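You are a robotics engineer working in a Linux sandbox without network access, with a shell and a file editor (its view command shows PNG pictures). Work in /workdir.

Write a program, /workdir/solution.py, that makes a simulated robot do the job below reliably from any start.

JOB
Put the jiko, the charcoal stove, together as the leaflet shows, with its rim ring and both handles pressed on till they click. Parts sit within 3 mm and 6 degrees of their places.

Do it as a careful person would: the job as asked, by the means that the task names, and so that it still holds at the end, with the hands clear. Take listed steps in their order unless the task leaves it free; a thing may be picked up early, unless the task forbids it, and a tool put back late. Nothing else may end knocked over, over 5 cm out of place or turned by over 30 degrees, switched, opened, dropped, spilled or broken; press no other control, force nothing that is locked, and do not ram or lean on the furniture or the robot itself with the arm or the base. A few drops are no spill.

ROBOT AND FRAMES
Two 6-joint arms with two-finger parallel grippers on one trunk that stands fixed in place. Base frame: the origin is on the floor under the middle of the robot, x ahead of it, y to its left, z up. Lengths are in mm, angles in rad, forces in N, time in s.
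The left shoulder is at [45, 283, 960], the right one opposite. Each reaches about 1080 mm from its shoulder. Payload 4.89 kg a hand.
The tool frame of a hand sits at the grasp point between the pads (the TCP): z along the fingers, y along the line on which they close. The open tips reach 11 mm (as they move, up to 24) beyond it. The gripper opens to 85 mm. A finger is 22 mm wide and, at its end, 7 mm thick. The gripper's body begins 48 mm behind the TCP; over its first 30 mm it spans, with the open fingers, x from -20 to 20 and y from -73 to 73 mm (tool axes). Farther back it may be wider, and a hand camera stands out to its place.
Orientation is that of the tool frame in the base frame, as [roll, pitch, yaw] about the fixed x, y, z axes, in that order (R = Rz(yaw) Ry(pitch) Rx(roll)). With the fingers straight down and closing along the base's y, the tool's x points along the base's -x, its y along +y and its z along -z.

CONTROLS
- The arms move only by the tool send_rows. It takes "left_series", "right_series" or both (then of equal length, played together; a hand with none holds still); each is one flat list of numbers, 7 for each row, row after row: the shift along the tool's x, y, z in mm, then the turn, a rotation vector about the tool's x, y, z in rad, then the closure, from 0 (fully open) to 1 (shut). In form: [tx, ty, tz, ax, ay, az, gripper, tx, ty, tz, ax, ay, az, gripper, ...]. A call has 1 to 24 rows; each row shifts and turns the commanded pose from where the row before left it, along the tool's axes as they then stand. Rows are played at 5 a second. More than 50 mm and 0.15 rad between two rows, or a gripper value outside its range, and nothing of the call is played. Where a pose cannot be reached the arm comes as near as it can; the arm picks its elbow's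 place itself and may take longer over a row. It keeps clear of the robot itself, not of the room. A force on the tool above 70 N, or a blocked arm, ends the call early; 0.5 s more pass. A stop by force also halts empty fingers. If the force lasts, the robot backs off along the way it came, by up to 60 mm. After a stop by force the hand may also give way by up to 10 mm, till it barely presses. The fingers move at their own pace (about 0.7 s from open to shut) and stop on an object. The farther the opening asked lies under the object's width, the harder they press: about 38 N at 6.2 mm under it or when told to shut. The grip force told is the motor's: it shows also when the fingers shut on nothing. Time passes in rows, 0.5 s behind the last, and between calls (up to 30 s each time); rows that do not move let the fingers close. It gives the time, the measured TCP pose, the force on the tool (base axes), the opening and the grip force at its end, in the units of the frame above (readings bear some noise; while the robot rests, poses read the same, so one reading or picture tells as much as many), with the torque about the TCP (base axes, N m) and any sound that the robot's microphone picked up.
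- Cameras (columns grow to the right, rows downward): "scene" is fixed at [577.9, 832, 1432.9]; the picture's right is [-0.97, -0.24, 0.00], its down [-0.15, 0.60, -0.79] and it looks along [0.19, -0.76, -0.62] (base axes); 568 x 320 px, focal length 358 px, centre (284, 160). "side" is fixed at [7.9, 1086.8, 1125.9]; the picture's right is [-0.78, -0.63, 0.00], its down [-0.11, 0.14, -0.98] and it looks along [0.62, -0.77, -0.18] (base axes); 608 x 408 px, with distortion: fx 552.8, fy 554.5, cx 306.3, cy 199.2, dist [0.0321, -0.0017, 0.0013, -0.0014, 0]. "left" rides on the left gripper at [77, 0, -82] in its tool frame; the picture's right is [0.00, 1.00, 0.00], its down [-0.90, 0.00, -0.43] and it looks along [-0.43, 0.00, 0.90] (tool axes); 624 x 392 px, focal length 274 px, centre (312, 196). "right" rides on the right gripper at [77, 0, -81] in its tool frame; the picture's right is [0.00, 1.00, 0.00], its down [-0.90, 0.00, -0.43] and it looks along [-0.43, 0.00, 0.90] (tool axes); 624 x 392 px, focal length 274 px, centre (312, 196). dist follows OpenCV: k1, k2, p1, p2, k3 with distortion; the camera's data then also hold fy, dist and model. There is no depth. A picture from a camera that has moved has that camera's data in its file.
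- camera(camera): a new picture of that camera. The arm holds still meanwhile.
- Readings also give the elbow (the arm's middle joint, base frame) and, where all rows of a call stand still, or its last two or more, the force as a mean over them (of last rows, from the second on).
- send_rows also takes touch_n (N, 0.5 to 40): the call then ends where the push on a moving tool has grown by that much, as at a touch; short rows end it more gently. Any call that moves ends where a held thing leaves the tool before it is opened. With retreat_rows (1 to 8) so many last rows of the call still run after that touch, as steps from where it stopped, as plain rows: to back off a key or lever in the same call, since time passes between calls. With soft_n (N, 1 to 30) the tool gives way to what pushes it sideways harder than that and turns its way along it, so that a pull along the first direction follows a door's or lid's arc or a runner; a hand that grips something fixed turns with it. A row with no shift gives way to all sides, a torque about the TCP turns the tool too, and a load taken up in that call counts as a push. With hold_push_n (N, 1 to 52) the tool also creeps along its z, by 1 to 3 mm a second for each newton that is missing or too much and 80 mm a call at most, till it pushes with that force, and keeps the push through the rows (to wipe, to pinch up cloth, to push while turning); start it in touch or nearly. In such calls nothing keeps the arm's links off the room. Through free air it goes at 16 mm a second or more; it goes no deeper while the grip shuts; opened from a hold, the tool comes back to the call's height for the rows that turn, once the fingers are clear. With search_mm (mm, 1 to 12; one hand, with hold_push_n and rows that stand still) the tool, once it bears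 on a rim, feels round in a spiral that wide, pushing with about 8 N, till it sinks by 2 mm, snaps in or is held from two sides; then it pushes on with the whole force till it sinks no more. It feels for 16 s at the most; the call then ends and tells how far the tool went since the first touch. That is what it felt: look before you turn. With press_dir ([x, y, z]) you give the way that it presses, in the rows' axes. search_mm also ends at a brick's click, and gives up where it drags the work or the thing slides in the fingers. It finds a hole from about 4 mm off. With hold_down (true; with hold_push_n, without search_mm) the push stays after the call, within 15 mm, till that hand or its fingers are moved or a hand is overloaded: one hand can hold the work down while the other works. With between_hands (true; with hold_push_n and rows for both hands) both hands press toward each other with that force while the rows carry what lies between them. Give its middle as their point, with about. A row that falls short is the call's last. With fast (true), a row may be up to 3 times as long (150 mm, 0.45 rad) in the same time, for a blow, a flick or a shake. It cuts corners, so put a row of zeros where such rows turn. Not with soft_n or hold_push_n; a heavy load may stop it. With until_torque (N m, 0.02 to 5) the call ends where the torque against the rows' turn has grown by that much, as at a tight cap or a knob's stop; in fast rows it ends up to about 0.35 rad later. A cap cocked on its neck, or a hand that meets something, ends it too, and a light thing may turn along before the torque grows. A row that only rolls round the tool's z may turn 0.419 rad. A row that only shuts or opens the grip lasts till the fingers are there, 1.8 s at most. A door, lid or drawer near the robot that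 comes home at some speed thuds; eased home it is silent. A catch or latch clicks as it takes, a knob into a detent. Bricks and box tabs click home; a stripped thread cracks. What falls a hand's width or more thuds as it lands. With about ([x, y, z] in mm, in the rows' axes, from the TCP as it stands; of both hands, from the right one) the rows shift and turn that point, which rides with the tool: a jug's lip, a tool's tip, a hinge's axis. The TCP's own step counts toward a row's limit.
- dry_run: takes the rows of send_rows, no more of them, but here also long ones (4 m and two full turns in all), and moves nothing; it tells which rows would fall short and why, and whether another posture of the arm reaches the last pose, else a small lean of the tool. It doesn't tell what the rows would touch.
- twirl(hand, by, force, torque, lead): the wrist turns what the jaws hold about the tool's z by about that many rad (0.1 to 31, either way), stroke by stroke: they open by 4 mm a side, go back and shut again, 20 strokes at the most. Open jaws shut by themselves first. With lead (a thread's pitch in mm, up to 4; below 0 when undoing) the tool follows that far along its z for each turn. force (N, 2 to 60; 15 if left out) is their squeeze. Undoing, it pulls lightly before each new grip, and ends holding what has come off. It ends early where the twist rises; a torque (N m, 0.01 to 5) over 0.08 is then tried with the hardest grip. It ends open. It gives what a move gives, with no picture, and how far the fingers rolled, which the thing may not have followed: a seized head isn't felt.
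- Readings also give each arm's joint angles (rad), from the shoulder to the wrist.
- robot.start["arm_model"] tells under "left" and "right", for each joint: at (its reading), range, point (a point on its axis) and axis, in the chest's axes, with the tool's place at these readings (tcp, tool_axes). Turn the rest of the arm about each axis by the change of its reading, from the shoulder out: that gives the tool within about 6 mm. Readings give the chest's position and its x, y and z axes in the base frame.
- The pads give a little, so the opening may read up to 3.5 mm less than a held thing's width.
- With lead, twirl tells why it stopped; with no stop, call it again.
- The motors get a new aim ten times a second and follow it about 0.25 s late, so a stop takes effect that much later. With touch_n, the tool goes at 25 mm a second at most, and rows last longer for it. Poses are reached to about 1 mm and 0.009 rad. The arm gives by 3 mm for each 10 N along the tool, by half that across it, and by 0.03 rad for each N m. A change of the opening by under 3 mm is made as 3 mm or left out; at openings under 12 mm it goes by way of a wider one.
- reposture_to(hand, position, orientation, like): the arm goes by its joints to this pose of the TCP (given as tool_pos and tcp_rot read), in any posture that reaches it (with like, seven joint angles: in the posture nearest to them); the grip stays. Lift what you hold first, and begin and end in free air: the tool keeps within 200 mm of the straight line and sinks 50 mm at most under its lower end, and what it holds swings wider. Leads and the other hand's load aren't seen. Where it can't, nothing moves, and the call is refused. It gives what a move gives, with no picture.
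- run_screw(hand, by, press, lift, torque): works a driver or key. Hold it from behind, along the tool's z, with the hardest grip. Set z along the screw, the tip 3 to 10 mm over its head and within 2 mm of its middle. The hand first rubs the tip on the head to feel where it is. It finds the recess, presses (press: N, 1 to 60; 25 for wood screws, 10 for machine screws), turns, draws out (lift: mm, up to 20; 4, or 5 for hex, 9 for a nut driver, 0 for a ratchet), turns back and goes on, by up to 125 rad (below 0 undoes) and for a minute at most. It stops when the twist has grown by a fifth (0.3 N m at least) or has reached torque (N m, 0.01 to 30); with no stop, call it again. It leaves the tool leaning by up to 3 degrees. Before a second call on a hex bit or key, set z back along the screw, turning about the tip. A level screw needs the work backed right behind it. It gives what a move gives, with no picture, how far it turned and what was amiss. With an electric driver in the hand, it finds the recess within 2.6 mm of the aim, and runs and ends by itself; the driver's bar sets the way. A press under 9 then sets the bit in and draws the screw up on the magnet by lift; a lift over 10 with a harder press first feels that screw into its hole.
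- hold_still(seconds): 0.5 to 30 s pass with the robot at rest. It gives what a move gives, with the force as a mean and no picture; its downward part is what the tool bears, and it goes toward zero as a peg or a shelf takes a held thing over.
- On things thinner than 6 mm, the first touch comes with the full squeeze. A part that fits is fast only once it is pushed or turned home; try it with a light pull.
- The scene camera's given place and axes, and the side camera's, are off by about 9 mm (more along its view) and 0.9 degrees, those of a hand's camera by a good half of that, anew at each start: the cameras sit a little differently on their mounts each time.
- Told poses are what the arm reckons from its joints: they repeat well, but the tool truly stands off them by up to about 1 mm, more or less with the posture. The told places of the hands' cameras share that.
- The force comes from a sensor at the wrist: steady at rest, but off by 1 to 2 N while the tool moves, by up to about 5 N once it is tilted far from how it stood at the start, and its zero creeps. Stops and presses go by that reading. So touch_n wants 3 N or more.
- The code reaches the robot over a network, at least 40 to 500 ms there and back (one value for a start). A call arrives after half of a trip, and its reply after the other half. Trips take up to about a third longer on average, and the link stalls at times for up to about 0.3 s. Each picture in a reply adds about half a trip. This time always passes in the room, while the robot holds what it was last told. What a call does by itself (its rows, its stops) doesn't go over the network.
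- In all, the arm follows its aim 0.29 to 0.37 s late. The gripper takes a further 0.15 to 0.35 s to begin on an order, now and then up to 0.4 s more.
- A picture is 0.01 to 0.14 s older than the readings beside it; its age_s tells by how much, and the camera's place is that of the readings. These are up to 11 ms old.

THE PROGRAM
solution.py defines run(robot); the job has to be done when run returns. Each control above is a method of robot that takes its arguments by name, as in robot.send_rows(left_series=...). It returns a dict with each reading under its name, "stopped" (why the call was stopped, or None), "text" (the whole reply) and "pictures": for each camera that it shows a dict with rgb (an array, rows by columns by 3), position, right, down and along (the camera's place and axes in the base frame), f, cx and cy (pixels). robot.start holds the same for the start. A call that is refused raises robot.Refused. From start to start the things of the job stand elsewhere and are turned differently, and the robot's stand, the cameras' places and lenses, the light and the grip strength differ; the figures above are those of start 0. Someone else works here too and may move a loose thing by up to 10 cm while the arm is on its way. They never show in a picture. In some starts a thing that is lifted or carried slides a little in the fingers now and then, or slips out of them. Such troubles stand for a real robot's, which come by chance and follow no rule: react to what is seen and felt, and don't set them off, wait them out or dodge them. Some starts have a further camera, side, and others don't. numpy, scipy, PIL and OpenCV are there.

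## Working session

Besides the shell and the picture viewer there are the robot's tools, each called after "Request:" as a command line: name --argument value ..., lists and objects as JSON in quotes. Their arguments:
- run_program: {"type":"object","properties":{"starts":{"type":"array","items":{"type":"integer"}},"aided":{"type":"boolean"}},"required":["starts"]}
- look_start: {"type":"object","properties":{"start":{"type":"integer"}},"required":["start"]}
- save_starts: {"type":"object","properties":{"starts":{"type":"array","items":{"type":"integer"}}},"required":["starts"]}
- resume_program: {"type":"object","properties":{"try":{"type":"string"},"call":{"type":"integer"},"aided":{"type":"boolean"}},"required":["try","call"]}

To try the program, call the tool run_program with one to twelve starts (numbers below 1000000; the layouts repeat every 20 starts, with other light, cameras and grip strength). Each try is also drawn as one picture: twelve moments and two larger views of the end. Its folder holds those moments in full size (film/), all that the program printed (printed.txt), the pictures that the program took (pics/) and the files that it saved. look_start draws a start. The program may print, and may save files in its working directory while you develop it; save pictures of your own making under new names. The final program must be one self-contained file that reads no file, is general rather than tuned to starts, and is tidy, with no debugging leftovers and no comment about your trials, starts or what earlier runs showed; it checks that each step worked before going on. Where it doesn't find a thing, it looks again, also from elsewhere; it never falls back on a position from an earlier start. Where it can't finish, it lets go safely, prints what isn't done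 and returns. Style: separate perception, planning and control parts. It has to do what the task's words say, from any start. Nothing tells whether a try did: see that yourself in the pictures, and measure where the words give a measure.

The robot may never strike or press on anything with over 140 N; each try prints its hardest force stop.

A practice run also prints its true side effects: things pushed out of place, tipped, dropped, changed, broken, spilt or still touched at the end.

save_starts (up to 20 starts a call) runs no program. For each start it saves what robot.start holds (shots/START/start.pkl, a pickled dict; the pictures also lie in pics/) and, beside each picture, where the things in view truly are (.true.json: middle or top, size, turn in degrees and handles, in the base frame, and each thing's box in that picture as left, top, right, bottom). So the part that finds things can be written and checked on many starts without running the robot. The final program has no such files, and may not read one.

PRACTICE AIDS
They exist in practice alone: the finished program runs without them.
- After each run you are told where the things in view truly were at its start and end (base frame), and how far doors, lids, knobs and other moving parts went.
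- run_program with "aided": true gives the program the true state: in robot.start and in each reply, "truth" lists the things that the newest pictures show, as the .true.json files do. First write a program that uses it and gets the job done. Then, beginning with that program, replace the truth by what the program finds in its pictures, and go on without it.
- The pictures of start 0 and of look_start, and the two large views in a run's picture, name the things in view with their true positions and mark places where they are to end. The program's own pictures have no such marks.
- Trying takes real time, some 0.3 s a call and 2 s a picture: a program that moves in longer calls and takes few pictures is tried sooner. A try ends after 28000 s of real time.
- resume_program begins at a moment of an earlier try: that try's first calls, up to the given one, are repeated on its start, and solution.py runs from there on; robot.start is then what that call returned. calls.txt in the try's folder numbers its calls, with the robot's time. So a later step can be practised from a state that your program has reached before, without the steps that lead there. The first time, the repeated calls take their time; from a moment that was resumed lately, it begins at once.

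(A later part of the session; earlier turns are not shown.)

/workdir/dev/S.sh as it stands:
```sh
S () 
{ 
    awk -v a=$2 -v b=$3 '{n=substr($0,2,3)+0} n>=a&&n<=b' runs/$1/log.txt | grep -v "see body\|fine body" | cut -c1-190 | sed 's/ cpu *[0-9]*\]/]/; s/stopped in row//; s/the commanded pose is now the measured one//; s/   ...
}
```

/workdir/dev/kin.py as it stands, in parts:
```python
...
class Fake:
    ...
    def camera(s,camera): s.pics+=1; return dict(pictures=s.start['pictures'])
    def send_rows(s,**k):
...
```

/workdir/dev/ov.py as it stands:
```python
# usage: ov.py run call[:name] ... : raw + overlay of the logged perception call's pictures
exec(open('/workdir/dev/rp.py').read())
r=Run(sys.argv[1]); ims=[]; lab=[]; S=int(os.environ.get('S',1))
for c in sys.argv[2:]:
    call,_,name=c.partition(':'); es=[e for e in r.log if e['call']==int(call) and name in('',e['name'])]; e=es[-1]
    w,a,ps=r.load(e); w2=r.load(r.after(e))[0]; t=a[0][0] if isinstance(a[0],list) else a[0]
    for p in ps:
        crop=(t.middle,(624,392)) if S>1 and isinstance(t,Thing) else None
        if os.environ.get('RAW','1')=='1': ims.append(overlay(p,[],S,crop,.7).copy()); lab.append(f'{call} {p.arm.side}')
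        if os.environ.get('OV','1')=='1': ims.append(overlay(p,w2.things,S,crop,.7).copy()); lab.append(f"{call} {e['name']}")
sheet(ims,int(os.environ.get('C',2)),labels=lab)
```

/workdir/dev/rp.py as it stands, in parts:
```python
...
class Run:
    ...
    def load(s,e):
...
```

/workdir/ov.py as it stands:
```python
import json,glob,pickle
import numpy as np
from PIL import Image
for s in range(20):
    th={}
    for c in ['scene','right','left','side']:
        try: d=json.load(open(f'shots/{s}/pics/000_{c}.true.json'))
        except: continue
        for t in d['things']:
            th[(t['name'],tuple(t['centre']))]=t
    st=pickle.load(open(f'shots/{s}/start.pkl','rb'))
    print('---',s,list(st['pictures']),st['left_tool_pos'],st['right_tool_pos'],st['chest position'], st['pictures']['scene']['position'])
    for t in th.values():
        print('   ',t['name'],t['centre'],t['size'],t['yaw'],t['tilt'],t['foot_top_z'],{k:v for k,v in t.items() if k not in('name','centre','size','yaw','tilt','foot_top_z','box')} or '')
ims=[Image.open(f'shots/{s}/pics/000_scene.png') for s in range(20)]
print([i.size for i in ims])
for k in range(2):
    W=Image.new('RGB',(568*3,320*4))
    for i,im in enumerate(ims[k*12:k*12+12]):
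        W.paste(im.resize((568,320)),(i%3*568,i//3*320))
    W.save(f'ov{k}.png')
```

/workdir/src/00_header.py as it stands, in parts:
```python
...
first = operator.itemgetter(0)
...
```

```bash
cd /workdir; cat src/40_perception.py
```

```text
# =====================================================================================
# Perception: colours, searching for a thing, fitting its edges
# =====================================================================================

# Mean and spread of each material's redness, blueness and brightness, relative to the table top.
TINTS = {"table": ((0.0, 0.01, 0.0), (0.03, 0.035, 0.25)),
         "board": ((0.173, -0.46, 0.15), (0.025, 0.06, 0.3)),
         "wood": ((0.307, -0.55, -0.15), (0.032, 0.13, 0.3)),
         "clay": ((0.6, -0.49, -0.35), (0.06, 0.09, 0.33)),
         "green": ((-0.55, -0.42, -0.62), (0.14, 0.08, 0.27)),
         "steel": ((0.18, -0.09, 0.15), (0.025, 0.08, 0.35)),
         "black": ((0.2, -0.17, -1.0), (0.06, 0.09, 0.33))}
ANY_TINT, OUTSIDE = -1, -2
TINT_NUMBERS = {name: number for number, name in enumerate(TINTS)}
HALO = 9.0  # how far round a thing its tint should no longer show
RECOGNISED, SURE = 0.5, 0.8  # likenesses at which a thing counts as seen, and as seen beyond doubt
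CONVINCING = 36.0  # the support that it takes to believe in a thing at a new place


def tint_numbers(shape, mirror=ANY_TINT):
    """The tint of each solid of a shape, then OUTSIDE (for a ray that hits none). Mirroring ones get the given tint."""
    numbers = {**TINT_NUMBERS, "mirror": mirror, None: ANY_TINT}
    return np.array([numbers[solid.tint] for solid in shape.solids] + [OUTSIDE])


def unblocked(blockers, eye, points, slack=3.0):
    """Which points can be seen from the eye past the blockers, each a (shape, pose)."""
    reach = np.linalg.norm(points - eye, axis=1)
    rays = (points - eye) / reach[:, None]
    free = np.ones(len(points), bool)
    for shape, place in blockers:
        free &= shape.cast(apply(inv(place), eye), rays @ place[:3, :3])[0] > reach - slack
    return free


class Picture:
    """A picture from a hand's camera, with where the robot stood when it was taken."""

    def __init__(self, photo, arm, arms):
        self.arm, self.tool, self.opening = arm, arm.pose, arm.width
        self.focal, self.centre = float(photo["f"]), np.array([photo["cx"], photo["cy"]]) - 0.5
        self.rgb = np.ascontiguousarray(photo["rgb"], np.uint8)
        if photo.get("dist") is not None:
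            lens = [np.array([[self.focal, 0, self.centre[0]], [0, fy, self.centre[1]], [0, 0, 1]])
                    for fy in (photo.get("fy", self.focal), self.focal)]
            self.rgb = cv2.undistort(self.rgb, lens[0], np.array(photo["dist"], float), None, lens[1])
        self.size = np.array(self.rgb.shape[1::-1])
        self.robot = [(fingers_shape(round(arm.width)), arm.pose)]
        self.robot += [placed for other in arms if other is not arm for placed in other.shapes()]
        self.nudge = np.eye(4)  # how far the camera truly was from where the arm reckoned

    @property
    def camera(self):
        return self.tool @ self.arm.mount @ self.nudge

    def light(self):
        """The picture in proportion to the light, so that blur leaves an edge where it is."""
        return ((self.rgb.astype(np.float32) + 4) / 255) ** 2.2

    def tints(self):
        """For each tint and pixel, the chance (0 to 255) that the pixel shows it."""
        red, green, blue = np.log((cv2.GaussianBlur(self.rgb.astype(np.float32), (3, 3), 0.6) + 6)
                                  / np.float32(self.arm.table_colour + 6)).transpose(2, 0, 1)
        features = red - green + (blue - green) / 2, blue - green, (red + green + blue) / 3
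        odds = []
        for means, widths in TINTS.values():
            misfit = sum(((feature - mean) / width) ** 2 for feature, mean, width in zip(features, means, widths))
            odds.append(1 / np.square(np.square(1 + misfit / 5)) / float(np.prod(widths)))
        odds = np.array(odds)
        return (255 * odds / (odds.sum(axis=0) + 0.1)).astype(np.uint8)

    def project(self, points):
        """The pixels of points, as (columns, rows), and which of the points are in view."""
        back = inv(self.camera).astype(points.dtype)
        q = (back[:3, :3] @ points.reshape(-1, 3).T + back[:3, 3:]).reshape(3, *points.shape[:-1])
        u, v = (q[i] / np.maximum(q[2], 1) * self.focal + float(self.centre[i]) for i in (0, 1))
        return (u, v), (q[2] > 20) & (u > 3) & (v > 3) & (u < self.size[0] - 4) & (v < self.size[1] - 4)

    def indices(self, pixels):
        """The places of pixels in the flattened picture."""
        u, v = (np.clip(along + 0.5, 0, float(size - 1)).astype(np.int32) for along, size in zip(pixels, self.size))
        return v * self.size[0] + u

    def chance(self, tint, pixels):
        return self.tints.take(tint * self.size.prod() + self.indices(pixels)) / np.float32(255)

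    def cover(self, shapes):
        """A mask of the pixels that the shapes, each a (shape, pose), cover."""
        v, u = np.mgrid[2:self.size[1] + 5:5, 2:self.size[0] + 5:5]
        rays = np.stack([u - self.centre[0], v - self.centre[1], np.full(u.shape, self.focal)], axis=-1).reshape(-1, 3)
        covered = ~unblocked(shapes, self.camera[:3, 3], apply(self.camera, rays * 10)).reshape(u.shape)
        return cv2.resize(np.uint8(covered), None, fx=5, fy=5)[:self.size[1], :self.size[0]]


def table_colour(pictures, height):
    """The colour of the blue-green table top in these pictures."""
    ground = np.array(list(itertools.product(range(550, 1000, 8), range(-650, 650, 8), [height])), float)
    colours = []
    for picture in pictures:
        pixels, seen = picture.project(ground)
        colours.append(cv2.blur(picture.rgb, (5, 5)).reshape(-1, 3)[picture.indices(pixels)[seen]])
    colours = np.concatenate(colours).astype(float)
    red, green, blue = colours.T
    blueness = np.where((blue > 0.8 * green) & (green > 35), (blue + green) / (2 * red + 1), 0)
    return np.median(colours[blueness > np.percentile(blueness, 95) - 0.14], axis=0)


class Outline:
    """The edges of a thing that a picture should show, matched to the edges that it does show."""

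    def __init__(self, picture, thing, others):
        shape = thing.kind.shape
        eye = apply(inv(thing.pose), picture.camera[:3, 3])
        points, tangents = shape.edges(eye, int(np.clip(np.linalg.norm(eye - shape.middle) * 4 / picture.focal, 2, 7)))
        keep = picture.project(apply(thing.pose, points))[1]
        keep &= np.linalg.norm(np.cross(unit(points - eye), tangents), axis=1) > 0.2
        keep[keep] = unblocked([(shape, np.eye(4))], eye, points[keep], 0.5)
        points, tangents = points[keep], tangents[keep]
        aside = unit(np.cross(points - eye, tangents)) * np.linalg.norm(points - eye, axis=1)[:, None] / picture.focal
        blockers = picture.robot + [(other.kind.shape, other.pose) for other in others if other is not thing]
        keep = unblocked(blockers, picture.camera[:3, 3], apply(thing.pose, np.concatenate(
            [points - 2 * aside, points + 2 * aside]))).reshape(2, -1).all(axis=0)
        self.picture, self.thing, self.points, self.tangents = picture, thing, points[keep], tangents[keep]
        self.sides = [tint_numbers(shape)[shape.cast(eye, unit(self.points + way * aside[keep] - eye))[1]]
                      for way in (-1.2, 1.2)]
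        self.is_crease = ((self.sides[0] == self.sides[1]) | (np.minimum(*self.sides) == ANY_TINT))

    def scan(self, reach):
        """Looks across the outline at each point, every half pixel up to the reach.

        Gives those steps and, for each point and step: the slope of the light (with a step more at both ends),
        the contrast, and how well the tints on the two sides agree with the thing's.
        """
        picture = self.picture
        q, normals = self.seen()
        steps = np.arange(-reach - 2, reach + 2.01, 0.5)
        lines = (q[:, :2] / q[:, 2:] * picture.focal + picture.centre)[:, None] + steps[:, None] * normals[:, None]
        along = normals[:, None, ::-1] * [1, -1]
        profile = sum(cv2.remap(picture.light, np.float32(lines + k * along), None, cv2.INTER_CUBIC,
                                borderMode=cv2.BORDER_REPLICATE) for k in (-1.5, 0, 1.5)) / 3
        shades = 255 * np.maximum(profile, 1e-4) ** 0.23
        slope, contrast = (np.linalg.norm(p[:, 4:-2] - p[:, 2:-4], axis=2) for p in (profile, shades))
        agreement = 1.0
        for own, facing, pixels in ((*self.sides, lines[:, :-8]), (*self.sides[::-1], lines[:, 8:])):
            tint = np.where(own == OUTSIDE, facing, own)[:, None]
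            chance = picture.chance(np.maximum(tint, 0), (pixels[..., 0], pixels[..., 1]))
            agreement = agreement * np.where(tint < 0, 0.7, np.where(own[:, None] == OUTSIDE, 1 - chance, chance))
        return steps[4:-4], slope, contrast[:, 1:-1], agreement

    def seen(self):
        """The points in the camera's frame, and the outline's normals in the picture."""
        relative = inv(self.picture.camera) @ self.thing.pose
        q = apply(relative, self.points)
        return q, unit(np.cross(q, self.tangents @ relative[:3, :3].T)[:, :2])

    def rates(self):
        """How many pixels each point moves across the outline for a twist of the thing, and for one of the camera."""
        q, normals = self.seen()
        pull = np.column_stack([normals, -(normals * q[:, :2]).sum(axis=1) / q[:, 2]]) * self.picture.focal / q[:, 2:]
        local = pull @ self.picture.camera[:3, :3].T @ self.thing.pose[:3, :3]
        levers = self.points - self.thing.kind.shape.middle
        return np.hstack([local, np.cross(levers, local)]), -np.hstack([pull, np.cross(q, pull)])

    def match(self, reach):
        """For each point: the pixels to the matching edge, and the trust in that match."""
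        steps, slope, contrast, agreement = self.scan(reach)
        before, here, after = slope[:, :-2], slope[:, 1:-1], slope[:, 2:]
        is_peak = (here > before) & (here >= after)
        score = np.minimum(contrast, 28) * (0.25 + agreement) * np.exp(-(steps / reach) ** 2) * is_peak
        best = np.arange(len(score)), score.argmax(axis=1)
        a, b, c = before[best], here[best], after[best]
        offset = steps[best[1]] + np.clip(0.25 * (a - c) / np.minimum(a - 2 * b + c, -1e-12), -0.25, 0.25)
        return offset, np.clip((contrast[best] - 4) / 12, 0, 1) * (0.4 + 0.6 * agreement[best]) * (score[best] > 0)


def spread(mm, degrees, axes=np.eye(4)):
    """How unsure a pose is, as a matrix that turns six unit errors into a twist.

    The standard deviations, one number or one for each axis, hold along and about the given axes.
    """
    rotation, lever = axes[:3, :3], np.cross(axes[:3, 3], axes[:3, :3].T).T
    return np.block([[rotation, lever], [0 * rotation, rotation]]) * np.r_[
        np.broadcast_to(mm, 3), np.radians(np.broadcast_to(degrees, 3))]


def fit(doubts, pictures, others, reaches=(6, 4, 2.5, 2, 1.5), shake=None, mounts=()):
    """Moves things till their edges lie on those in the pictures.

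    doubts: for each thing to move, the spread of its present pose; others: things that may hide them;
    shake: for some pictures, the spread of the camera's pose, if it is less sure than usual;
    mounts: arms whose cameras' mounts are fitted too.
    """
    spreads = {**doubts, **{p: spread(0.5, 0.08) for p in pictures}, **(shake or {}), **{a: spread(5, 0.6) for a in mounts}}
    slots = {item: np.arange(6 * i, 6 * i + 6) for i, item in enumerate(spreads)}
    stiffness = block_diag(*[np.linalg.inv(s @ s.T) for s in spreads.values()])
    moved = np.zeros(len(stiffness))
    for picture in pictures:
        picture.nudge = np.eye(4)
    for number, reach in enumerate(reaches):
        if number in (0, len(reaches) // 2):
            outlines = [Outline(picture, thing, [*others, *doubts]) for picture in pictures for thing in doubts]
        terms = []
        for outline in (o for o in outlines if len(o.points) > 3):
            (offset, trust), (by_thing, by_camera) = outline.match(reach), outline.rates()
            items = [(outline.thing, by_thing), (outline.picture, by_camera), (outline.picture.arm, by_camera)]
            items = [(slots[item], rate) for item, rate in items if item in slots]
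            terms.append((offset, trust * np.where(outline.is_crease, 0.5, 1),
                          np.concatenate([s for s, _ in items]), np.hstack([rate for _, rate in items])))
        step = np.zeros(len(moved))
        for scale in reach * np.array([1, 0.7, 0.5, 0.4, 0.35, 0.35]):
            matrix, vector = stiffness.copy(), -stiffness @ moved
            for offset, trust, slot, rate in terms:
                weighted = rate.T * (2 * trust / (1 + ((offset - rate @ step[slot]) / scale) ** 2) ** 2)
                matrix[np.ix_(slot, slot)] += weighted @ rate
                vector[slot] += weighted @ offset
            step = np.linalg.solve(matrix, vector)
        moved += step
        for thing in doubts:
            thing.pose = thing.pose @ about(thing.kind.shape.middle, twist(step[slots[thing]]))
        for picture in pictures:
            picture.nudge = picture.nudge @ twist(step[slots[picture]])
        for arm in mounts:
            arm.mount = arm.mount @ twist(step[slots[arm]])


def likeness(thing, pictures, others):
    """How well the pictures show the thing where it is believed to be.

    Gives a share, from 0 (not at all) to 1, and the support: by how much the edges seen outweigh those missed,
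    weighted with that share.
    """
    shape = thing.kind.shape
    points, normals, which = shape.skin(shape.radius / 14)
    tints = tint_numbers(shape)[which]
    points, normals = apply(thing.pose, points), normals @ thing.pose[:3, :3].T
    blockers = [(shape, thing.pose)] + [(other.kind.shape, other.pose) for other in others if other is not thing]
    edges, colours, support = np.array([0.0, 4.0]), np.array([0.0, 1.0]), 0.0
    for picture in pictures:
        outline = Outline(picture, thing, others)
        if len(outline.points) <= 3:
            continue
        offset, trust = outline.match(2.5)
        met = (np.abs(offset) < 1) & (trust > 0.1)
        edges += met[~outline.is_crease].sum(), (~outline.is_crease).sum()
        support += (met * np.sqrt(trust) * (1 - offset ** 2 / 2) - np.where(outline.is_crease, 0.25, 0.4)).sum()
        eye = picture.camera[:3, 3]
        pixels, seen = picture.project(points)
        facing = (unit(eye - points) * normals).sum(axis=1)
        seen &= (facing > 0.1) & (tints >= 0)
        seen[seen] = unblocked(blockers + picture.robot, eye, points[seen], 1.0)
        chances = [picture.chance(np.maximum(tints, 0), np.add(pixels, [[du], [dv]])) for du in (-1, 1) for dv in (-1, 1)]
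        colours += np.max(chances, axis=0)[seen] @ facing[seen], facing[seen].sum()
    share = edges[0] / edges[1] * min(1.0, 1.5 * colours[0] / colours[1])
    return share, min(support, share * support)


def overlap(a, b):
    """Whether two things would take up much of the same room."""
    if a.kind is b.kind:
        return np.linalg.norm(a.middle - b.middle) < 0.4 * a.kind.shape.radius
    if {a.kind, b.kind} == {BODY, PAN}:  # the pan's room is no part of the body's shape
        return False
    return (b.kind.shape.distance(apply(inv(b.pose), a.points(300))) < -4).mean() > 0.1


def sample_tints(shape, count, usable=True):
    """Some usable points of the skin, their normals and their tints; even small patches of a tint get a good share."""
    points, normals, which = shape.skin(shape.radius / 18)
    tints = tint_numbers(shape, TINT_NUMBERS["steel"])[which]
    share = usable * (tints >= 0) / np.sqrt(np.bincount(tints + 1)[tints + 1])
    chosen = np.random.default_rng(0).choice(len(points), count, p=share / share.sum())
    return points[chosen], normals[chosen], tints[chosen]


def probes(shape, count):
    """Points just under the surface, and the tints that should show there."""
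    points, normals, tints = sample_tints(shape, count)
    return points - 0.8 * normals, tints


def halo(shape, count, way):
    """Points beside a shape that lies this way, and the tints that should not show there."""
    points, normals, _ = shape.skin(shape.radius / 18)
    overhead = shape.middle + 5000 * way[2, :3]
    beside = np.isinf(shape.cast(overhead, unit(points + 0.6 * HALO * normals - overhead))[0])
    points, normals, tints = sample_tints(shape, count, beside)
    return points + HALO * normals, tints


class Search:
    """Finds things by their colours in several pictures, passing over what is known to be there.

    table: the height that nothing lies under; top: if given, the outline outside which nothing is looked at.
    """

    def __init__(self, pictures, known, table, top=None):
        self.pictures, self.known, self.table = pictures, [], table
        self.open = [np.ones(picture.rgb.shape[:2], bool) if top is None else
                     cv2.erode(picture.cover([(Shape(top), shift(z=table))]), np.ones((5, 5))) > 0 for picture in pictures]
        for mask, picture in zip(self.open, pictures):
            mask &= cv2.dilate(picture.cover(picture.robot), np.ones((5, 5))) == 0
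        self.dice = np.random.default_rng(0)
        self.pass_over(known)

    def pass_over(self, things):
        self.known += things
        shapes = [(thing.kind.shape, thing.pose) for thing in things if thing.kind not in BOARDS]
        for mask, picture in zip(self.open, self.pictures if shapes else ()):
            mask &= cv2.dilate(picture.cover(shapes), np.ones((5, 5))) == 0

    def evidence(self, tint, points):
        """The chance that the points have the tint, going by the pictures that show them."""
        points, total, views = np.float32(points), np.float32(0), np.float32(0.5)
        for mask, picture in zip(self.open, self.pictures):
            pixels, seen = picture.project(points)
            seen &= mask.take(picture.indices(pixels))
            total, views = total + seen * picture.chance(tint, pixels), views + seen
        return total / views

    def top_view(self, tint, grid, height):
        return self.evidence(tint, np.insert(grid, 2, height, axis=-1))

    def patches(self, tint, height, joining):
        """The wide level patches of a tint, each as points; gaps of up to `joining` mm don't part them."""
        grid = np.stack(np.meshgrid(np.arange(300.0, 1150, 4), np.arange(-900.0, 900, 4), indexing="ij"), axis=-1)
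        tinted = np.uint8(self.top_view(TINT_NUMBERS[tint], grid, height) > 0.45)
        tinted = cv2.morphologyEx(tinted, cv2.MORPH_OPEN, np.ones((3, 3)))
        labels = cv2.connectedComponents(cv2.dilate(tinted, np.ones((joining // 4 + 1,) * 2)))[1]
        sizes = np.bincount(labels.ravel(), tinted.ravel())
        return [np.float32(grid[(labels == label) & (tinted > 0)]) for label in np.flatnonzero(sizes > 400)]

    def table_top(self):
        """The outline of the table top within the arms' reach."""
        hull = cv2.convexHull(np.concatenate(self.patches("table", self.table, 0)))
        return cv2.approxPolyDP(hull, 5, True)[:, 0].astype(float)

    def boards(self, shake):
        """The boards on which the parts are laid out."""
        rectangles = [cv2.minAreaRect(patch) for patch in self.patches("board", self.table + BOARD_THICKNESS, 60)]
        tries = [max((self.judge(kind, shift(*centre, self.table) @ turn(Z, yaw) @ twin, spread(4, (0.3, 0.3, 3)), shake)
                      for kind in BOARDS for twin in around(Z, 90)), key=first) for centre, _, yaw in rectangles]
        return [best for best in tries if best[1] > RECOGNISED]

    def sweep(self, kind, area, floors):
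        """The spots inside the area (a polygon) where the kind may lie on one of the floors, the likeliest first.

        Each spot comes as a list of poses, one for each way of lying that fits there.
        """
        cell = float(np.clip(kind.shape.radius / 14, 3.5, 8))
        rim = int((kind.shape.radius + HALO) / cell) + 2
        xs, ys = (np.arange(along.min() - rim * cell, along.max() + rim * cell, cell) for along in area.T)
        grid = np.stack(np.meshgrid(xs, ys, indexing="ij"), axis=-1)
        inner = grid[rim:-rim, rim:-rim]
        view = functools.cache(lambda tint, level: self.top_view(tint, grid, self.table + level * 2 * cell) ** 2)
        best = np.full((len(kind.resting), *inner.shape[:2]), -np.inf)
        choice, places = np.zeros(best.shape, int), []
        for w, way in enumerate(kind.resting):
            samples = [(*probes(kind.shape, 60), 1 / 60), (*halo(kind.shape, 30, way), -0.6 / 30)]
            yaws = [0] if kind.is_round and abs(way[2, 2]) > 0.99 else range(0, 360, 12)
            for floor, yaw in itertools.product(floors, yaws):
                place = turn(Z, yaw) @ way
                places.append(shift(*-apply(place, kind.shape.middle)[:2], floor) @ place)
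                total = np.zeros(inner.shape[:2], np.float32)
                for points, tints, weight in samples:
                    for (x, y, z), tint in zip(apply(places[-1], points), tints):
                        i, j, level = rim + round(x / cell), rim + round(y / cell), round((z - self.table) / (2 * cell))
                        total += weight * view(tint, level)[i:i + len(total), j:j + total.shape[1]]
                choice[w][total > best[w]] = len(places) - 1
                best[w] = np.maximum(best[w], total)
        best[:, ~Prism([area], 0, 1).encloses(inner.reshape(-1, 2)).reshape(inner.shape[:2])] = -np.inf
        while best.max() > 0.03:
            peak = np.unravel_index(best.argmax(), best.shape)[1:]
            near = np.linalg.norm(inner - inner[peak], axis=-1) < 0.8 * kind.shape.radius
            tops = [(score[near].max(), score[near].argmax(), chosen[near]) for score, chosen in zip(best, choice)]
            yield [shift(*inner[near][i]) @ places[chosen[i]] for score, i, chosen in tops if score > 0.7 * best.max()]
            best[:, near] = -np.inf

    def polish(self, kind, place, doubt, turns=()):
        """The pose near this one whose colours fit best, found by varying the best tries again and again."""
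        points, tints = probes(kind.shape, 150)
        centred_on = pose(kind.shape.middle)

        def merit(poses):
            p = apply_each(poses, points)
            return self.evidence(tints, p).sum(axis=1) - np.maximum(self.table - 2 - p[..., 2].min(axis=1), 0)

        variants = np.array([np.eye(4), *turns])
        parents, count = place @ variants, 120
        for generation in range(10):
            steps = self.dice.normal(size=(count, 6)) @ doubt.T * self.dice.uniform(0.1, 1, (count, 1)) * 0.85 ** generation
            changes = np.tile(np.eye(4), (count, 1, 1))
            changes[:, :3, 3], changes[:, :3, :3] = steps[:, :3], Rotation.from_rotvec(steps[:, 3:]).as_matrix()
            children = parents[self.dice.integers(len(parents), size=count)] @ centred_on @ changes @ inv(centred_on)
            children = np.concatenate([parents, children, parents[0] @ variants])
            parents = children[np.argsort(-merit(children))[:8]]
        return parents[0]

    def snap(self, kind, place, doubt):
        """The pose near this one at which the thing's outline meets the most edges."""
        outlines = [Outline(picture, Thing(kind, place), self.known) for picture in self.pictures]
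        outlines = [outline for outline in outlines if len(outline.points) > 3]
        if not outlines:
            return place
        merits = []
        for outline in outlines:
            _, _, contrast, agreement = outline.scan(60)
            merit = np.clip((contrast - 4) / 12, 0, 1) * (0.25 + agreement) * np.where(outline.is_crease, 0.5, 1)[:, None]
            merits.append(cv2.blur(cv2.dilate(merit, np.ones((1, 3))), (5, 1)))
        merits, rates = np.concatenate(merits), np.concatenate([outline.rates()[0] for outline in outlines]) @ doubt
        parents = np.zeros((1, 6))
        for generation in range(10):
            steps = self.dice.normal(size=(600, 6)) * self.dice.uniform(0.1, 1.3, (600, 1)) * 0.8 ** generation
            children = np.concatenate([parents, parents[self.dice.integers(len(parents), size=600)] + steps])
            columns = np.clip(2 * children @ rates.T + merits.shape[1] / 2, 0, merits.shape[1] - 1).astype(int)
            total = merits[np.arange(len(merits)), columns].sum(axis=1) - np.square(children).sum(axis=1)
            parents = children[np.argsort(-total)[:20]]
        return place @ about(kind.shape.middle, twist(doubt @ parents[0]))

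    def judge(self, kind, place, doubt, shake=None):
        """Fits a thing to the pictures from this pose on. Gives its support, its likeness and the thing."""
        thing = Thing(kind, place)
        pictures = [picture for picture in self.pictures if picture.project(thing.points())[1].mean() > 0.2]
        fit({thing: doubt}, pictures, self.known, (6, 4, 2.5, 1.5),
            shake=None if shake is None else dict.fromkeys(pictures, shake))
        if thing.points(300)[:, 2].min() < self.table - 6 or any(overlap(thing, other) for other in self.known):
            return -np.inf, 0.0, thing
        return *likeness(thing, pictures, self.known)[::-1], thing

    def identify(self, kind, places, doubt, shake=None):
        """Judges these poses, those near them with the best colours, and the twins of the best. Gives the best of all."""
        places = [*places, *(self.polish(kind, place, doubt, kind.turns) for place in places)]
        best = max((self.judge(kind, place, doubt, shake) for place in places), key=first)
        twins = [self.judge(kind, self.snap(kind, best[2].pose @ twin, doubt), doubt, shake)
                 for twin in (UPRIGHT, *kind.twins) if best[1] > 0.25]
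        return max([best, *twins], key=first)

    def find(self, kind, area, floors, count=1, guesses=(), shake=None):
        """Up to `count` things of this kind that the pictures show well, each with its support and likeness."""
        found = []
        doubt = spread((6, 6, min(6, 5 * kind.tilt) + np.ptp(floors) / 12), (kind.tilt, kind.tilt, 10))
        for places in itertools.chain(guesses, itertools.islice(self.sweep(kind, area, floors), count + 4)):
            best = self.identify(kind, places, doubt, shake)
            rivals = [other for other in found if overlap(best[2], other[2])]
            if best[1] > RECOGNISED and all(best[0] > support for support in (CONVINCING, *map(first, rivals))):
                found = sorted([best, *(other for other in found if other not in rivals)], key=first, reverse=True)[:count]
            if len(found) == count and all(share > SURE for _, share, _ in found):
                break
        return found
```

```bash
cd /workdir; . dev/S.sh; S 022_start286 288 320; echo ------; S 022_start284 290 320; echo; cat runs/022_start286/calls.txt | sed -n 294,310p | cut -c1-300
```

```text
[290 602s] see pot rest 105/0.95 moved 0.8mm 0.4d err [ 0.3 -0. -0.7] yaw 0 tilt 0/0
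[290 602s] fine pot rest moved 0.5mm 0.1d err [ 0.3 -0. -1.1] yaw 0 tilt 0/0 SEAT 0.5mm 0.4d [0. 0.4 0.3]
[290 602s] fill ======== pot rest 6
[294 613s] see pot rest 97/0.94 moved 1.1mm 3.2d err [ 0.9 -0.1 -0.2] yaw 0 tilt 4/3
[294 613s] close_in pot rest w8 pt[ 1.5 0. 56. ] l [695.9 406.3 820.2] lean 4 slack 0.73
[296 616s] see pot rest 29/0.88 moved 1.1mm 2.0d err [ 0.7 -1.1 0.3] yaw 0 tilt 5/3
[296 616s] fine pot rest moved 0.9mm 0.9d err [ 1. 0.1 -1.1] yaw 0 tilt 4/3 
[302 627s] widths [7.9] [array([-0.1, 0.2, -0.4])]
[304 630s] see pot rest 2/0.56 23/0.86 moved 14.8mm 8.9d err [ 1.6 11.8 -8.5] yaw 1 tilt 6/2
[304 630s] insert l [787.9 -62.4 909.7] lean 9 slack 0.32
[304 630s] aim 
[305 635s] 17 (left hand): the held thing left the tool; | heard thud l [ 738.9 193.9 1019.8] F[ 0.4 0.4 -0.4] w0
[305 635s] SETBACK the pot rest left the left hand
[305 635s] recover 
[306 637s] fill ======== pot rest 6
[310 646s] see pot rest -107/0.01 moved 0.0mm 0.0d err [-55.5 115.1 -87.3] yaw 134 tilt 3/0
[316 660s] SETBACK the pot rest was not where it was last seen
[316 660s] recover 
[316 660s] fill ======== pot rest 6
[316 660s] survey 
------
[290 612s] see pot rest 99/0.90 moved 0.6mm 1.5d err [-0.2 -0.2 -0.2] yaw 0 tilt 1/0
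[290 612s] fine pot rest moved 0.3mm 0.0d err [-0.4 -0.4 0.1] yaw 0 tilt 1/0 SEAT 1.4mm 1.5d [ 0.9 -0.9 0.7]
[290 612s] fill ======== pot rest 6
[294 620s] see pot rest 92/0.88 moved 0.9mm 1.6d err [ 0.2 -0.3 -0. ] yaw 0 tilt 3/3
[294 620s] close_in pot rest w8 pt[ 1.5 0. 56. ] l [665.3 358.2 819.8] lean 18 slack 0.68
[296 625s] see pot rest 20/0.82 moved 1.1mm 1.8d err [ 0.8 -0.1 -0.9] yaw 0 tilt 5/3
[296 625s] fine pot rest moved 0.2mm 0.1d err [ 0.1 -0.2 -0.2] yaw 0 tilt 3/3 
[301 635s] widths [8.1] [array([ 0.8, -0.5, 0.3])]
[303 638s] see pot rest 26/0.89 moved 1.2mm 0.7d err [ 0.1 0.8 -0.1] yaw 0 tilt 2/3
[303 638s] insert l [743.5 -92.5 899. ] lean 16 slack 0.46
[303 638s] aim 
[306 648s] 9 (left hand): the held thing left the tool; | heard None l [676.7 145.5 921.7] F[-0.2 -0.7 -0.6] w0.0
[306 648s] SETBACK the pot rest left the left hand
[306 648s] recover 
[307 649s] fill ======== pot rest 6
[311 657s] see pot rest -118/0.03 moved 0.0mm 0.0d err [ -2.5 -85.2 15.6] yaw -3 tilt 1/43
[317 672s] found pot rest 88/0.90 err [ 0.1 0.3 -0.4] yaw 1 tilt 43/43
[317 672s] SETBACK the pot rest was not where it was last seen
[317 672s] recover 
[317 672s] fill ======== pot rest 6

294 613.0 s camera
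295 616.4 s send_rows
296 616.5 s camera
297 619.0 s send_rows
298 620.2 s send_rows
299 621.5 s send_rows
300 622.8 s send_rows
301 625.1 s send_rows
302 627.4 s send_rows
303 630.2 s send_rows
304 630.3 s camera
305 634.7 s send_rows
306 637.3 s send_rows
307 641.7 s send_rows
308 641.9 s camera
309 646.0 s send_rows
310 646.1 s camera
```

```bash
cd /workdir; cat > dev/boards.py <<'E'
import pickle,glob,sys,numpy as np
for d in sorted(glob.glob('runs/0[12]*')):
    try: L=pickle.load(open(d+'/log.pkl','rb'))
    except Exception: continue
    out=[];first={}
    for p in L['pics']:
        for t in p['truth']:
            if 'board' in t['name']:
                f=first.setdefault(t['name'],t)
                dd=np.array(t['centre'])-f['centre']
                if abs(dd[2])>1.5 or np.linalg.norm(dd[:2])>4 or abs(t['yaw']-f['yaw'])>2:
                    out.append((p['call'],t['name'],dd.round().tolist(),t['tilt'],round(t['yaw']-f['yaw']))); first[t['name']]=t
    if out: print(d,out)
E
python dev/boards.py
```

```text
runs/022_start286 [(304, 'rim board', [-2.0, 4.0, 27.0], 8, 0), (308, 'rim board', [-37.0, -11.0, -27.0], 0, -7)]
```

```bash
cd /workdir; python dev/ov.py 022_start286 294 296 304 308; python - <<'E'
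import pickle,numpy as np
L=pickle.load(open('runs/022_start286/log.pkl','rb'))
for p in L['pics']:
    if p['call'] in (292,294,296,304,308):
        print(p['call'],p['side'],np.round(p['arms'][0][0][:3,3],1),p['arms'][0][1])
        for t in p['truth']:
            if t['name'] in('rim board','pot rest'): print('   ',t)
E
```

```text
292 left [673.2 411.2 886.5] 24.0
    {'name': 'pot rest', 'centre': [698.0, 432.0, 780.0], 'size': [60.0, 8.0, 65.0], 'yaw': -92.0, 'tilt': 3, 'foot_top_z': [746.0, 814.0]}
    {'name': 'pot rest', 'centre': [806.0, 114.0, 861.0], 'size': [60.0, 8.0, 65.0], 'yaw': 120.0, 'tilt': 0, 'foot_top_z': [828.0, 893.0]}
    {'name': 'pot rest', 'centre': [933.0, 40.0, 861.0], 'size': [60.0, 8.0, 65.0], 'yaw': 0.0, 'tilt': 1, 'foot_top_z': [828.0, 894.0]}
    {'name': 'rim board', 'centre': [815.0, 345.0, 756.0], 'size': [270.0, 320.0, 33.0], 'yaw': -92.0, 'tilt': 0, 'foot_top_z': [740.0, 773.0]}
294 left [744.9 445.3 875.3] 24.5
    {'name': 'pot rest', 'centre': [698.0, 432.0, 780.0], 'size': [60.0, 8.0, 65.0], 'yaw': -92.0, 'tilt': 3, 'foot_top_z': [746.0, 814.0]}
    {'name': 'pot rest', 'centre': [806.0, 114.0, 861.0], 'size': [60.0, 8.0, 65.0], 'yaw': 120.0, 'tilt': 0, 'foot_top_z': [828.0, 893.0]}
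    {'name': 'pot rest', 'centre': [933.0, 40.0, 861.0], 'size': [60.0, 8.0, 65.0], 'yaw': 0.0, 'tilt': 1, 'foot_top_z': [828.0, 894.0]}
    {'name': 'rim board', 'centre': [815.0, 345.0, 756.0], 'size': [270.0, 320.0, 33.0], 'yaw': -92.0, 'tilt': 0, 'foot_top_z': [740.0, 773.0]}
296 left [692.8 408.7 879.8] 24.5
    {'name': 'pot rest', 'centre': [698.0, 432.0, 780.0], 'size': [60.0, 8.0, 65.0], 'yaw': -92.0, 'tilt': 3, 'foot_top_z': [746.0, 814.0]}
    {'name': 'pot rest', 'centre': [806.0, 114.0, 861.0], 'size': [60.0, 8.0, 65.0], 'yaw': 120.0, 'tilt': 0, 'foot_top_z': [828.0, 893.0]}
    {'name': 'pot rest', 'centre': [933.0, 40.0, 861.0], 'size': [60.0, 8.0, 65.0], 'yaw': 0.0, 'tilt': 1, 'foot_top_z': [828.0, 894.0]}
    {'name': 'rim board', 'centre': [815.0, 345.0, 756.0], 'size': [270.0, 320.0, 33.0], 'yaw': -92.0, 'tilt': 0, 'foot_top_z': [740.0, 773.0]}
304 left [696.4 406.9 864.1] 8.9
    {'name': 'pot rest', 'centre': [697.0, 434.0, 826.0], 'size': [60.0, 8.0, 65.0], 'yaw': -92.0, 'tilt': 2, 'foot_top_z': [793.0, 860.0]}
    {'name': 'pot rest', 'centre': [806.0, 114.0, 861.0], 'size': [60.0, 8.0, 65.0], 'yaw': 120.0, 'tilt': 0, 'foot_top_z': [828.0, 893.0]}
    {'name': 'pot rest', 'centre': [933.0, 40.0, 861.0], 'size': [60.0, 8.0, 65.0], 'yaw': 0.0, 'tilt': 1, 'foot_top_z': [828.0, 894.0]}
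    {'name': 'rim board', 'centre': [813.0, 349.0, 783.0], 'size': [270.0, 320.0, 33.0], 'yaw': -92.0, 'tilt': 8, 'foot_top_z': [739.0, 827.0]}
308 left [708.1 289.6 841.2] 0.0
    {'name': 'pot rest', 'centre': [671.0, 439.0, 780.0], 'size': [60.0, 8.0, 65.0], 'yaw': -99.0, 'tilt': 3, 'foot_top_z': [746.0, 814.0]}
    {'name': 'pot rest', 'centre': [806.0, 114.0, 861.0], 'size': [60.0, 8.0, 65.0], 'yaw': 120.0, 'tilt': 0, 'foot_top_z': [828.0, 893.0]}
    {'name': 'pot rest', 'centre': [933.0, 40.0, 861.0], 'size': [60.0, 8.0, 65.0], 'yaw': 0.0, 'tilt': 1, 'foot_top_z': [828.0, 894.0]}
    {'name': 'rim board', 'centre': [776.0, 338.0, 756.0], 'size': [270.0, 320.0, 33.0], 'yaw': -99.0, 'tilt': 0, 'foot_top_z': [740.0, 773.0]}Traceback (most recent call last):
  File "/workdir/dev/ov.py", line 5, in <module>
    call,_,name=c.partition(':'); es=[e for e in r.log if e['call']==int(call) and name in('',e['name'])]; e=es[-1]
                                                                                                             ~~^^^^
IndexError: list index out of range
```

View /workdir/m.png

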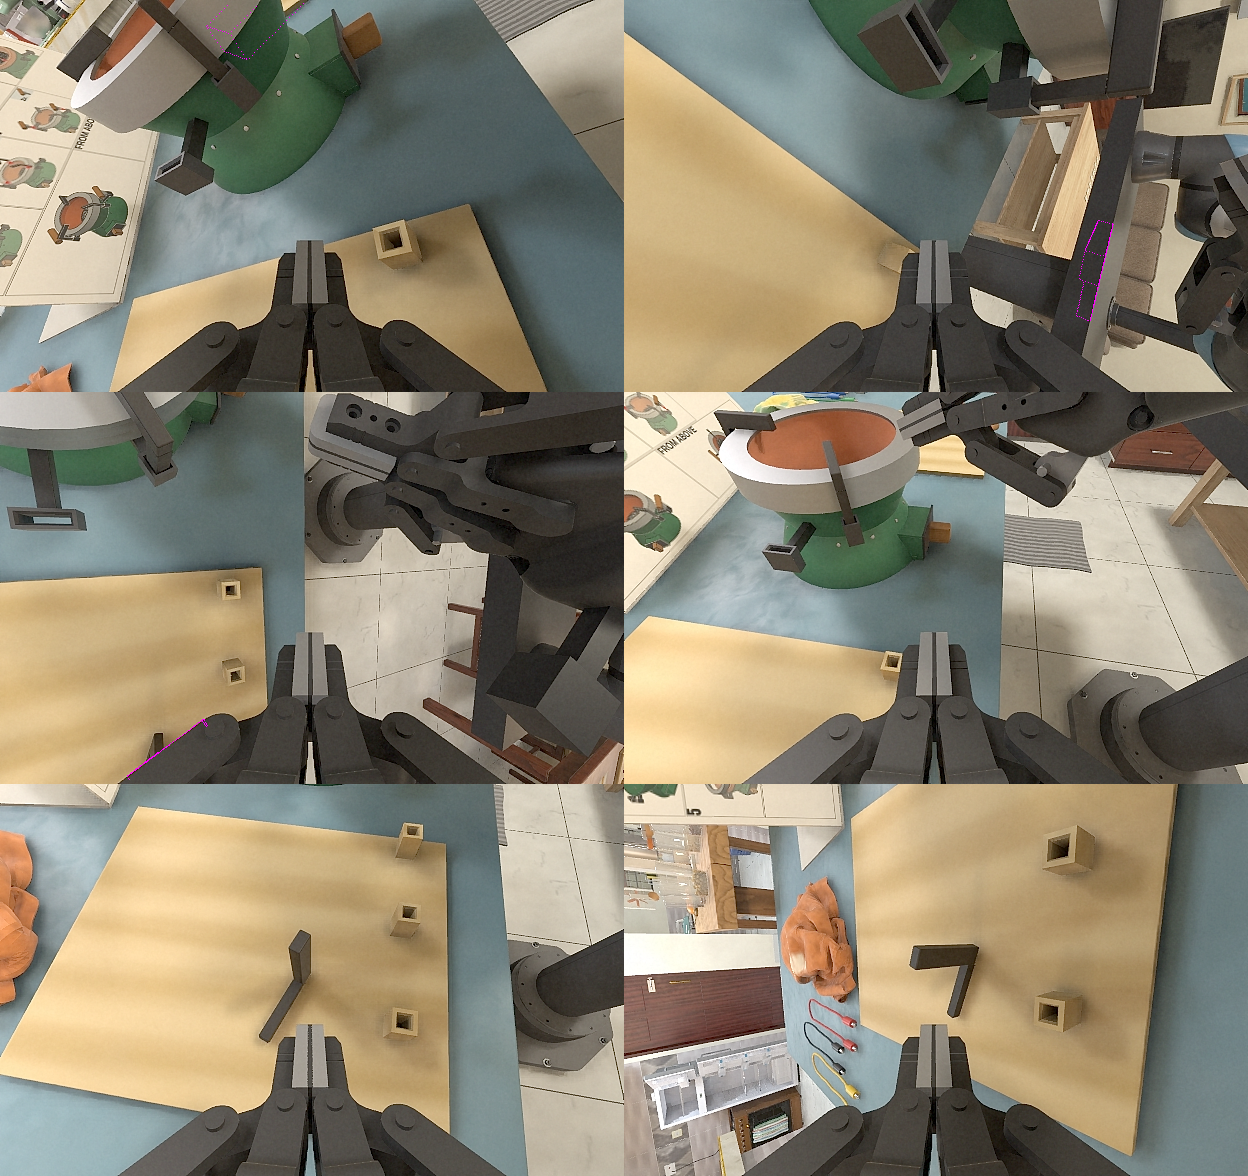

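```bash
cd /workdir; python dev/ov.py 022_start286 294 296 304; ls runs/022_start286/film
```

```text
00_0s.png
01_43s.png
02_96s.png
03_148s.png
04_224s.png
05_310s.png
06_387s.png
07_534s.png
08_745s.png
09_932s.png
10_1096s.png
11_1219s.png
```

View /workdir/m.png

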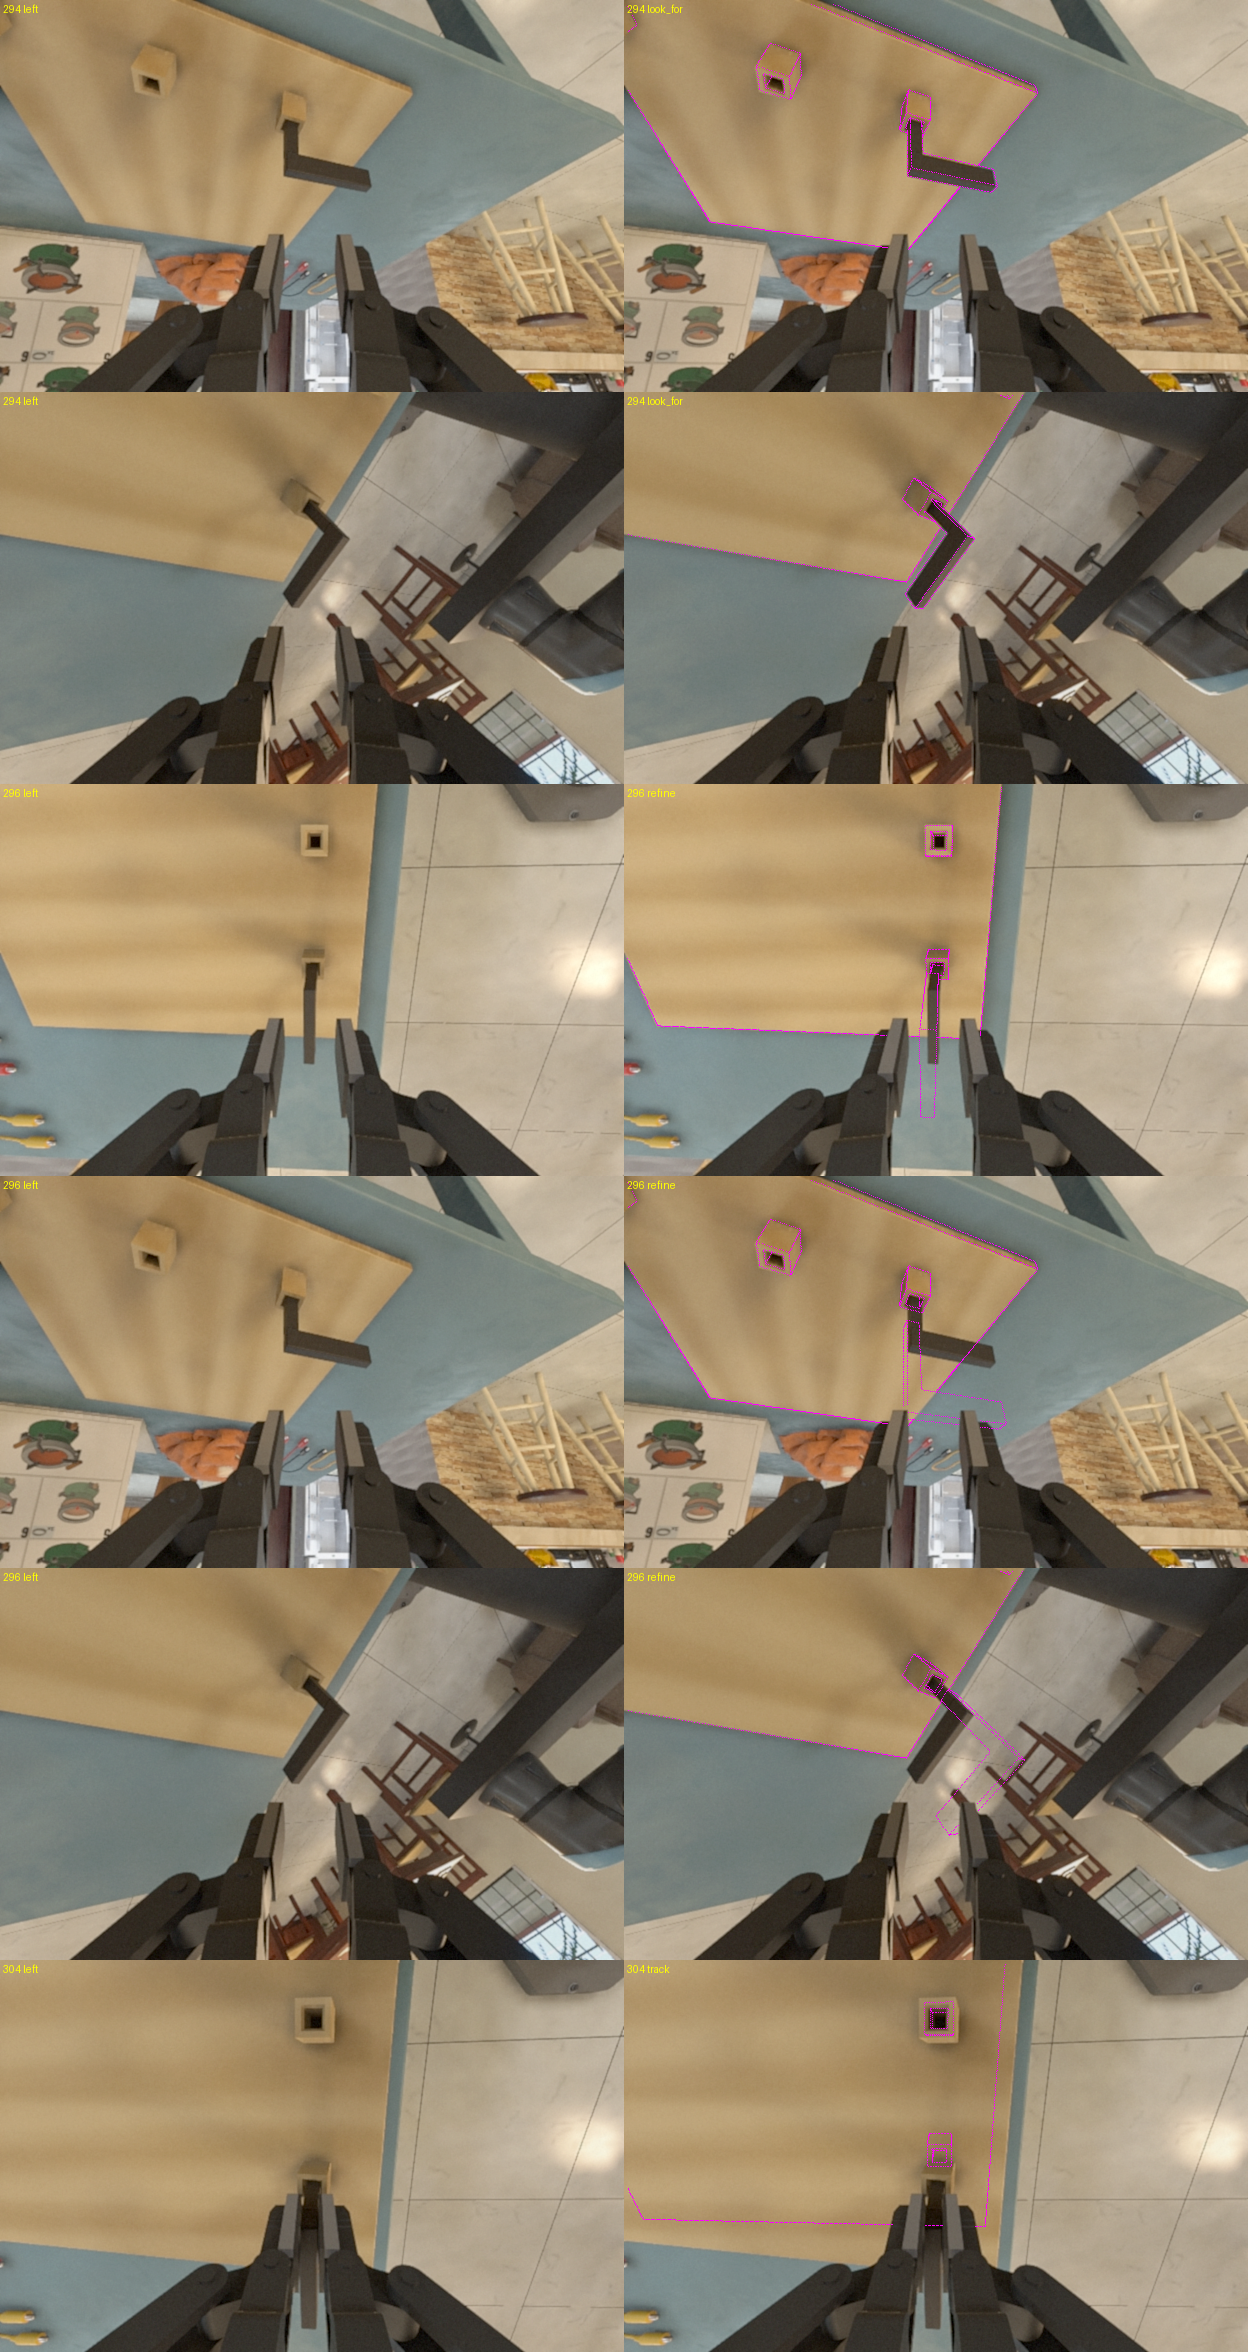

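```bash
cd /workdir; cat > solution.py <<'E'
import numpy as np
from scipy.spatial.transform import Rotation
def run(robot):
    r=robot.start
    def show(tag,r): print(tag,r['left_tool_pos'],'F',r['left_force'],'T',r['left_wrist_torque'],'w',r['left_width'],r.get('stopped'),r.get('heard'))
    show('start',r)
    R=Rotation.from_euler('xyz',r['left_tcp_rot']).as_matrix()
    up=R.T@np.array([0,0,1.])
    r=robot.send_rows(left_series=[0,0,0,0,0,0,1]*3); show('still',r)
    for i in range(8):
        r=robot.send_rows(left_series=[*map(float,up*5.6),0,0,0,1]+[0,0,0,0,0,0,1]); show(f'up{i}',r)
    r=robot.hold_still(seconds=1); show('hold',r)
    robot.camera(camera='left')
E
```

```text
(no output)
```

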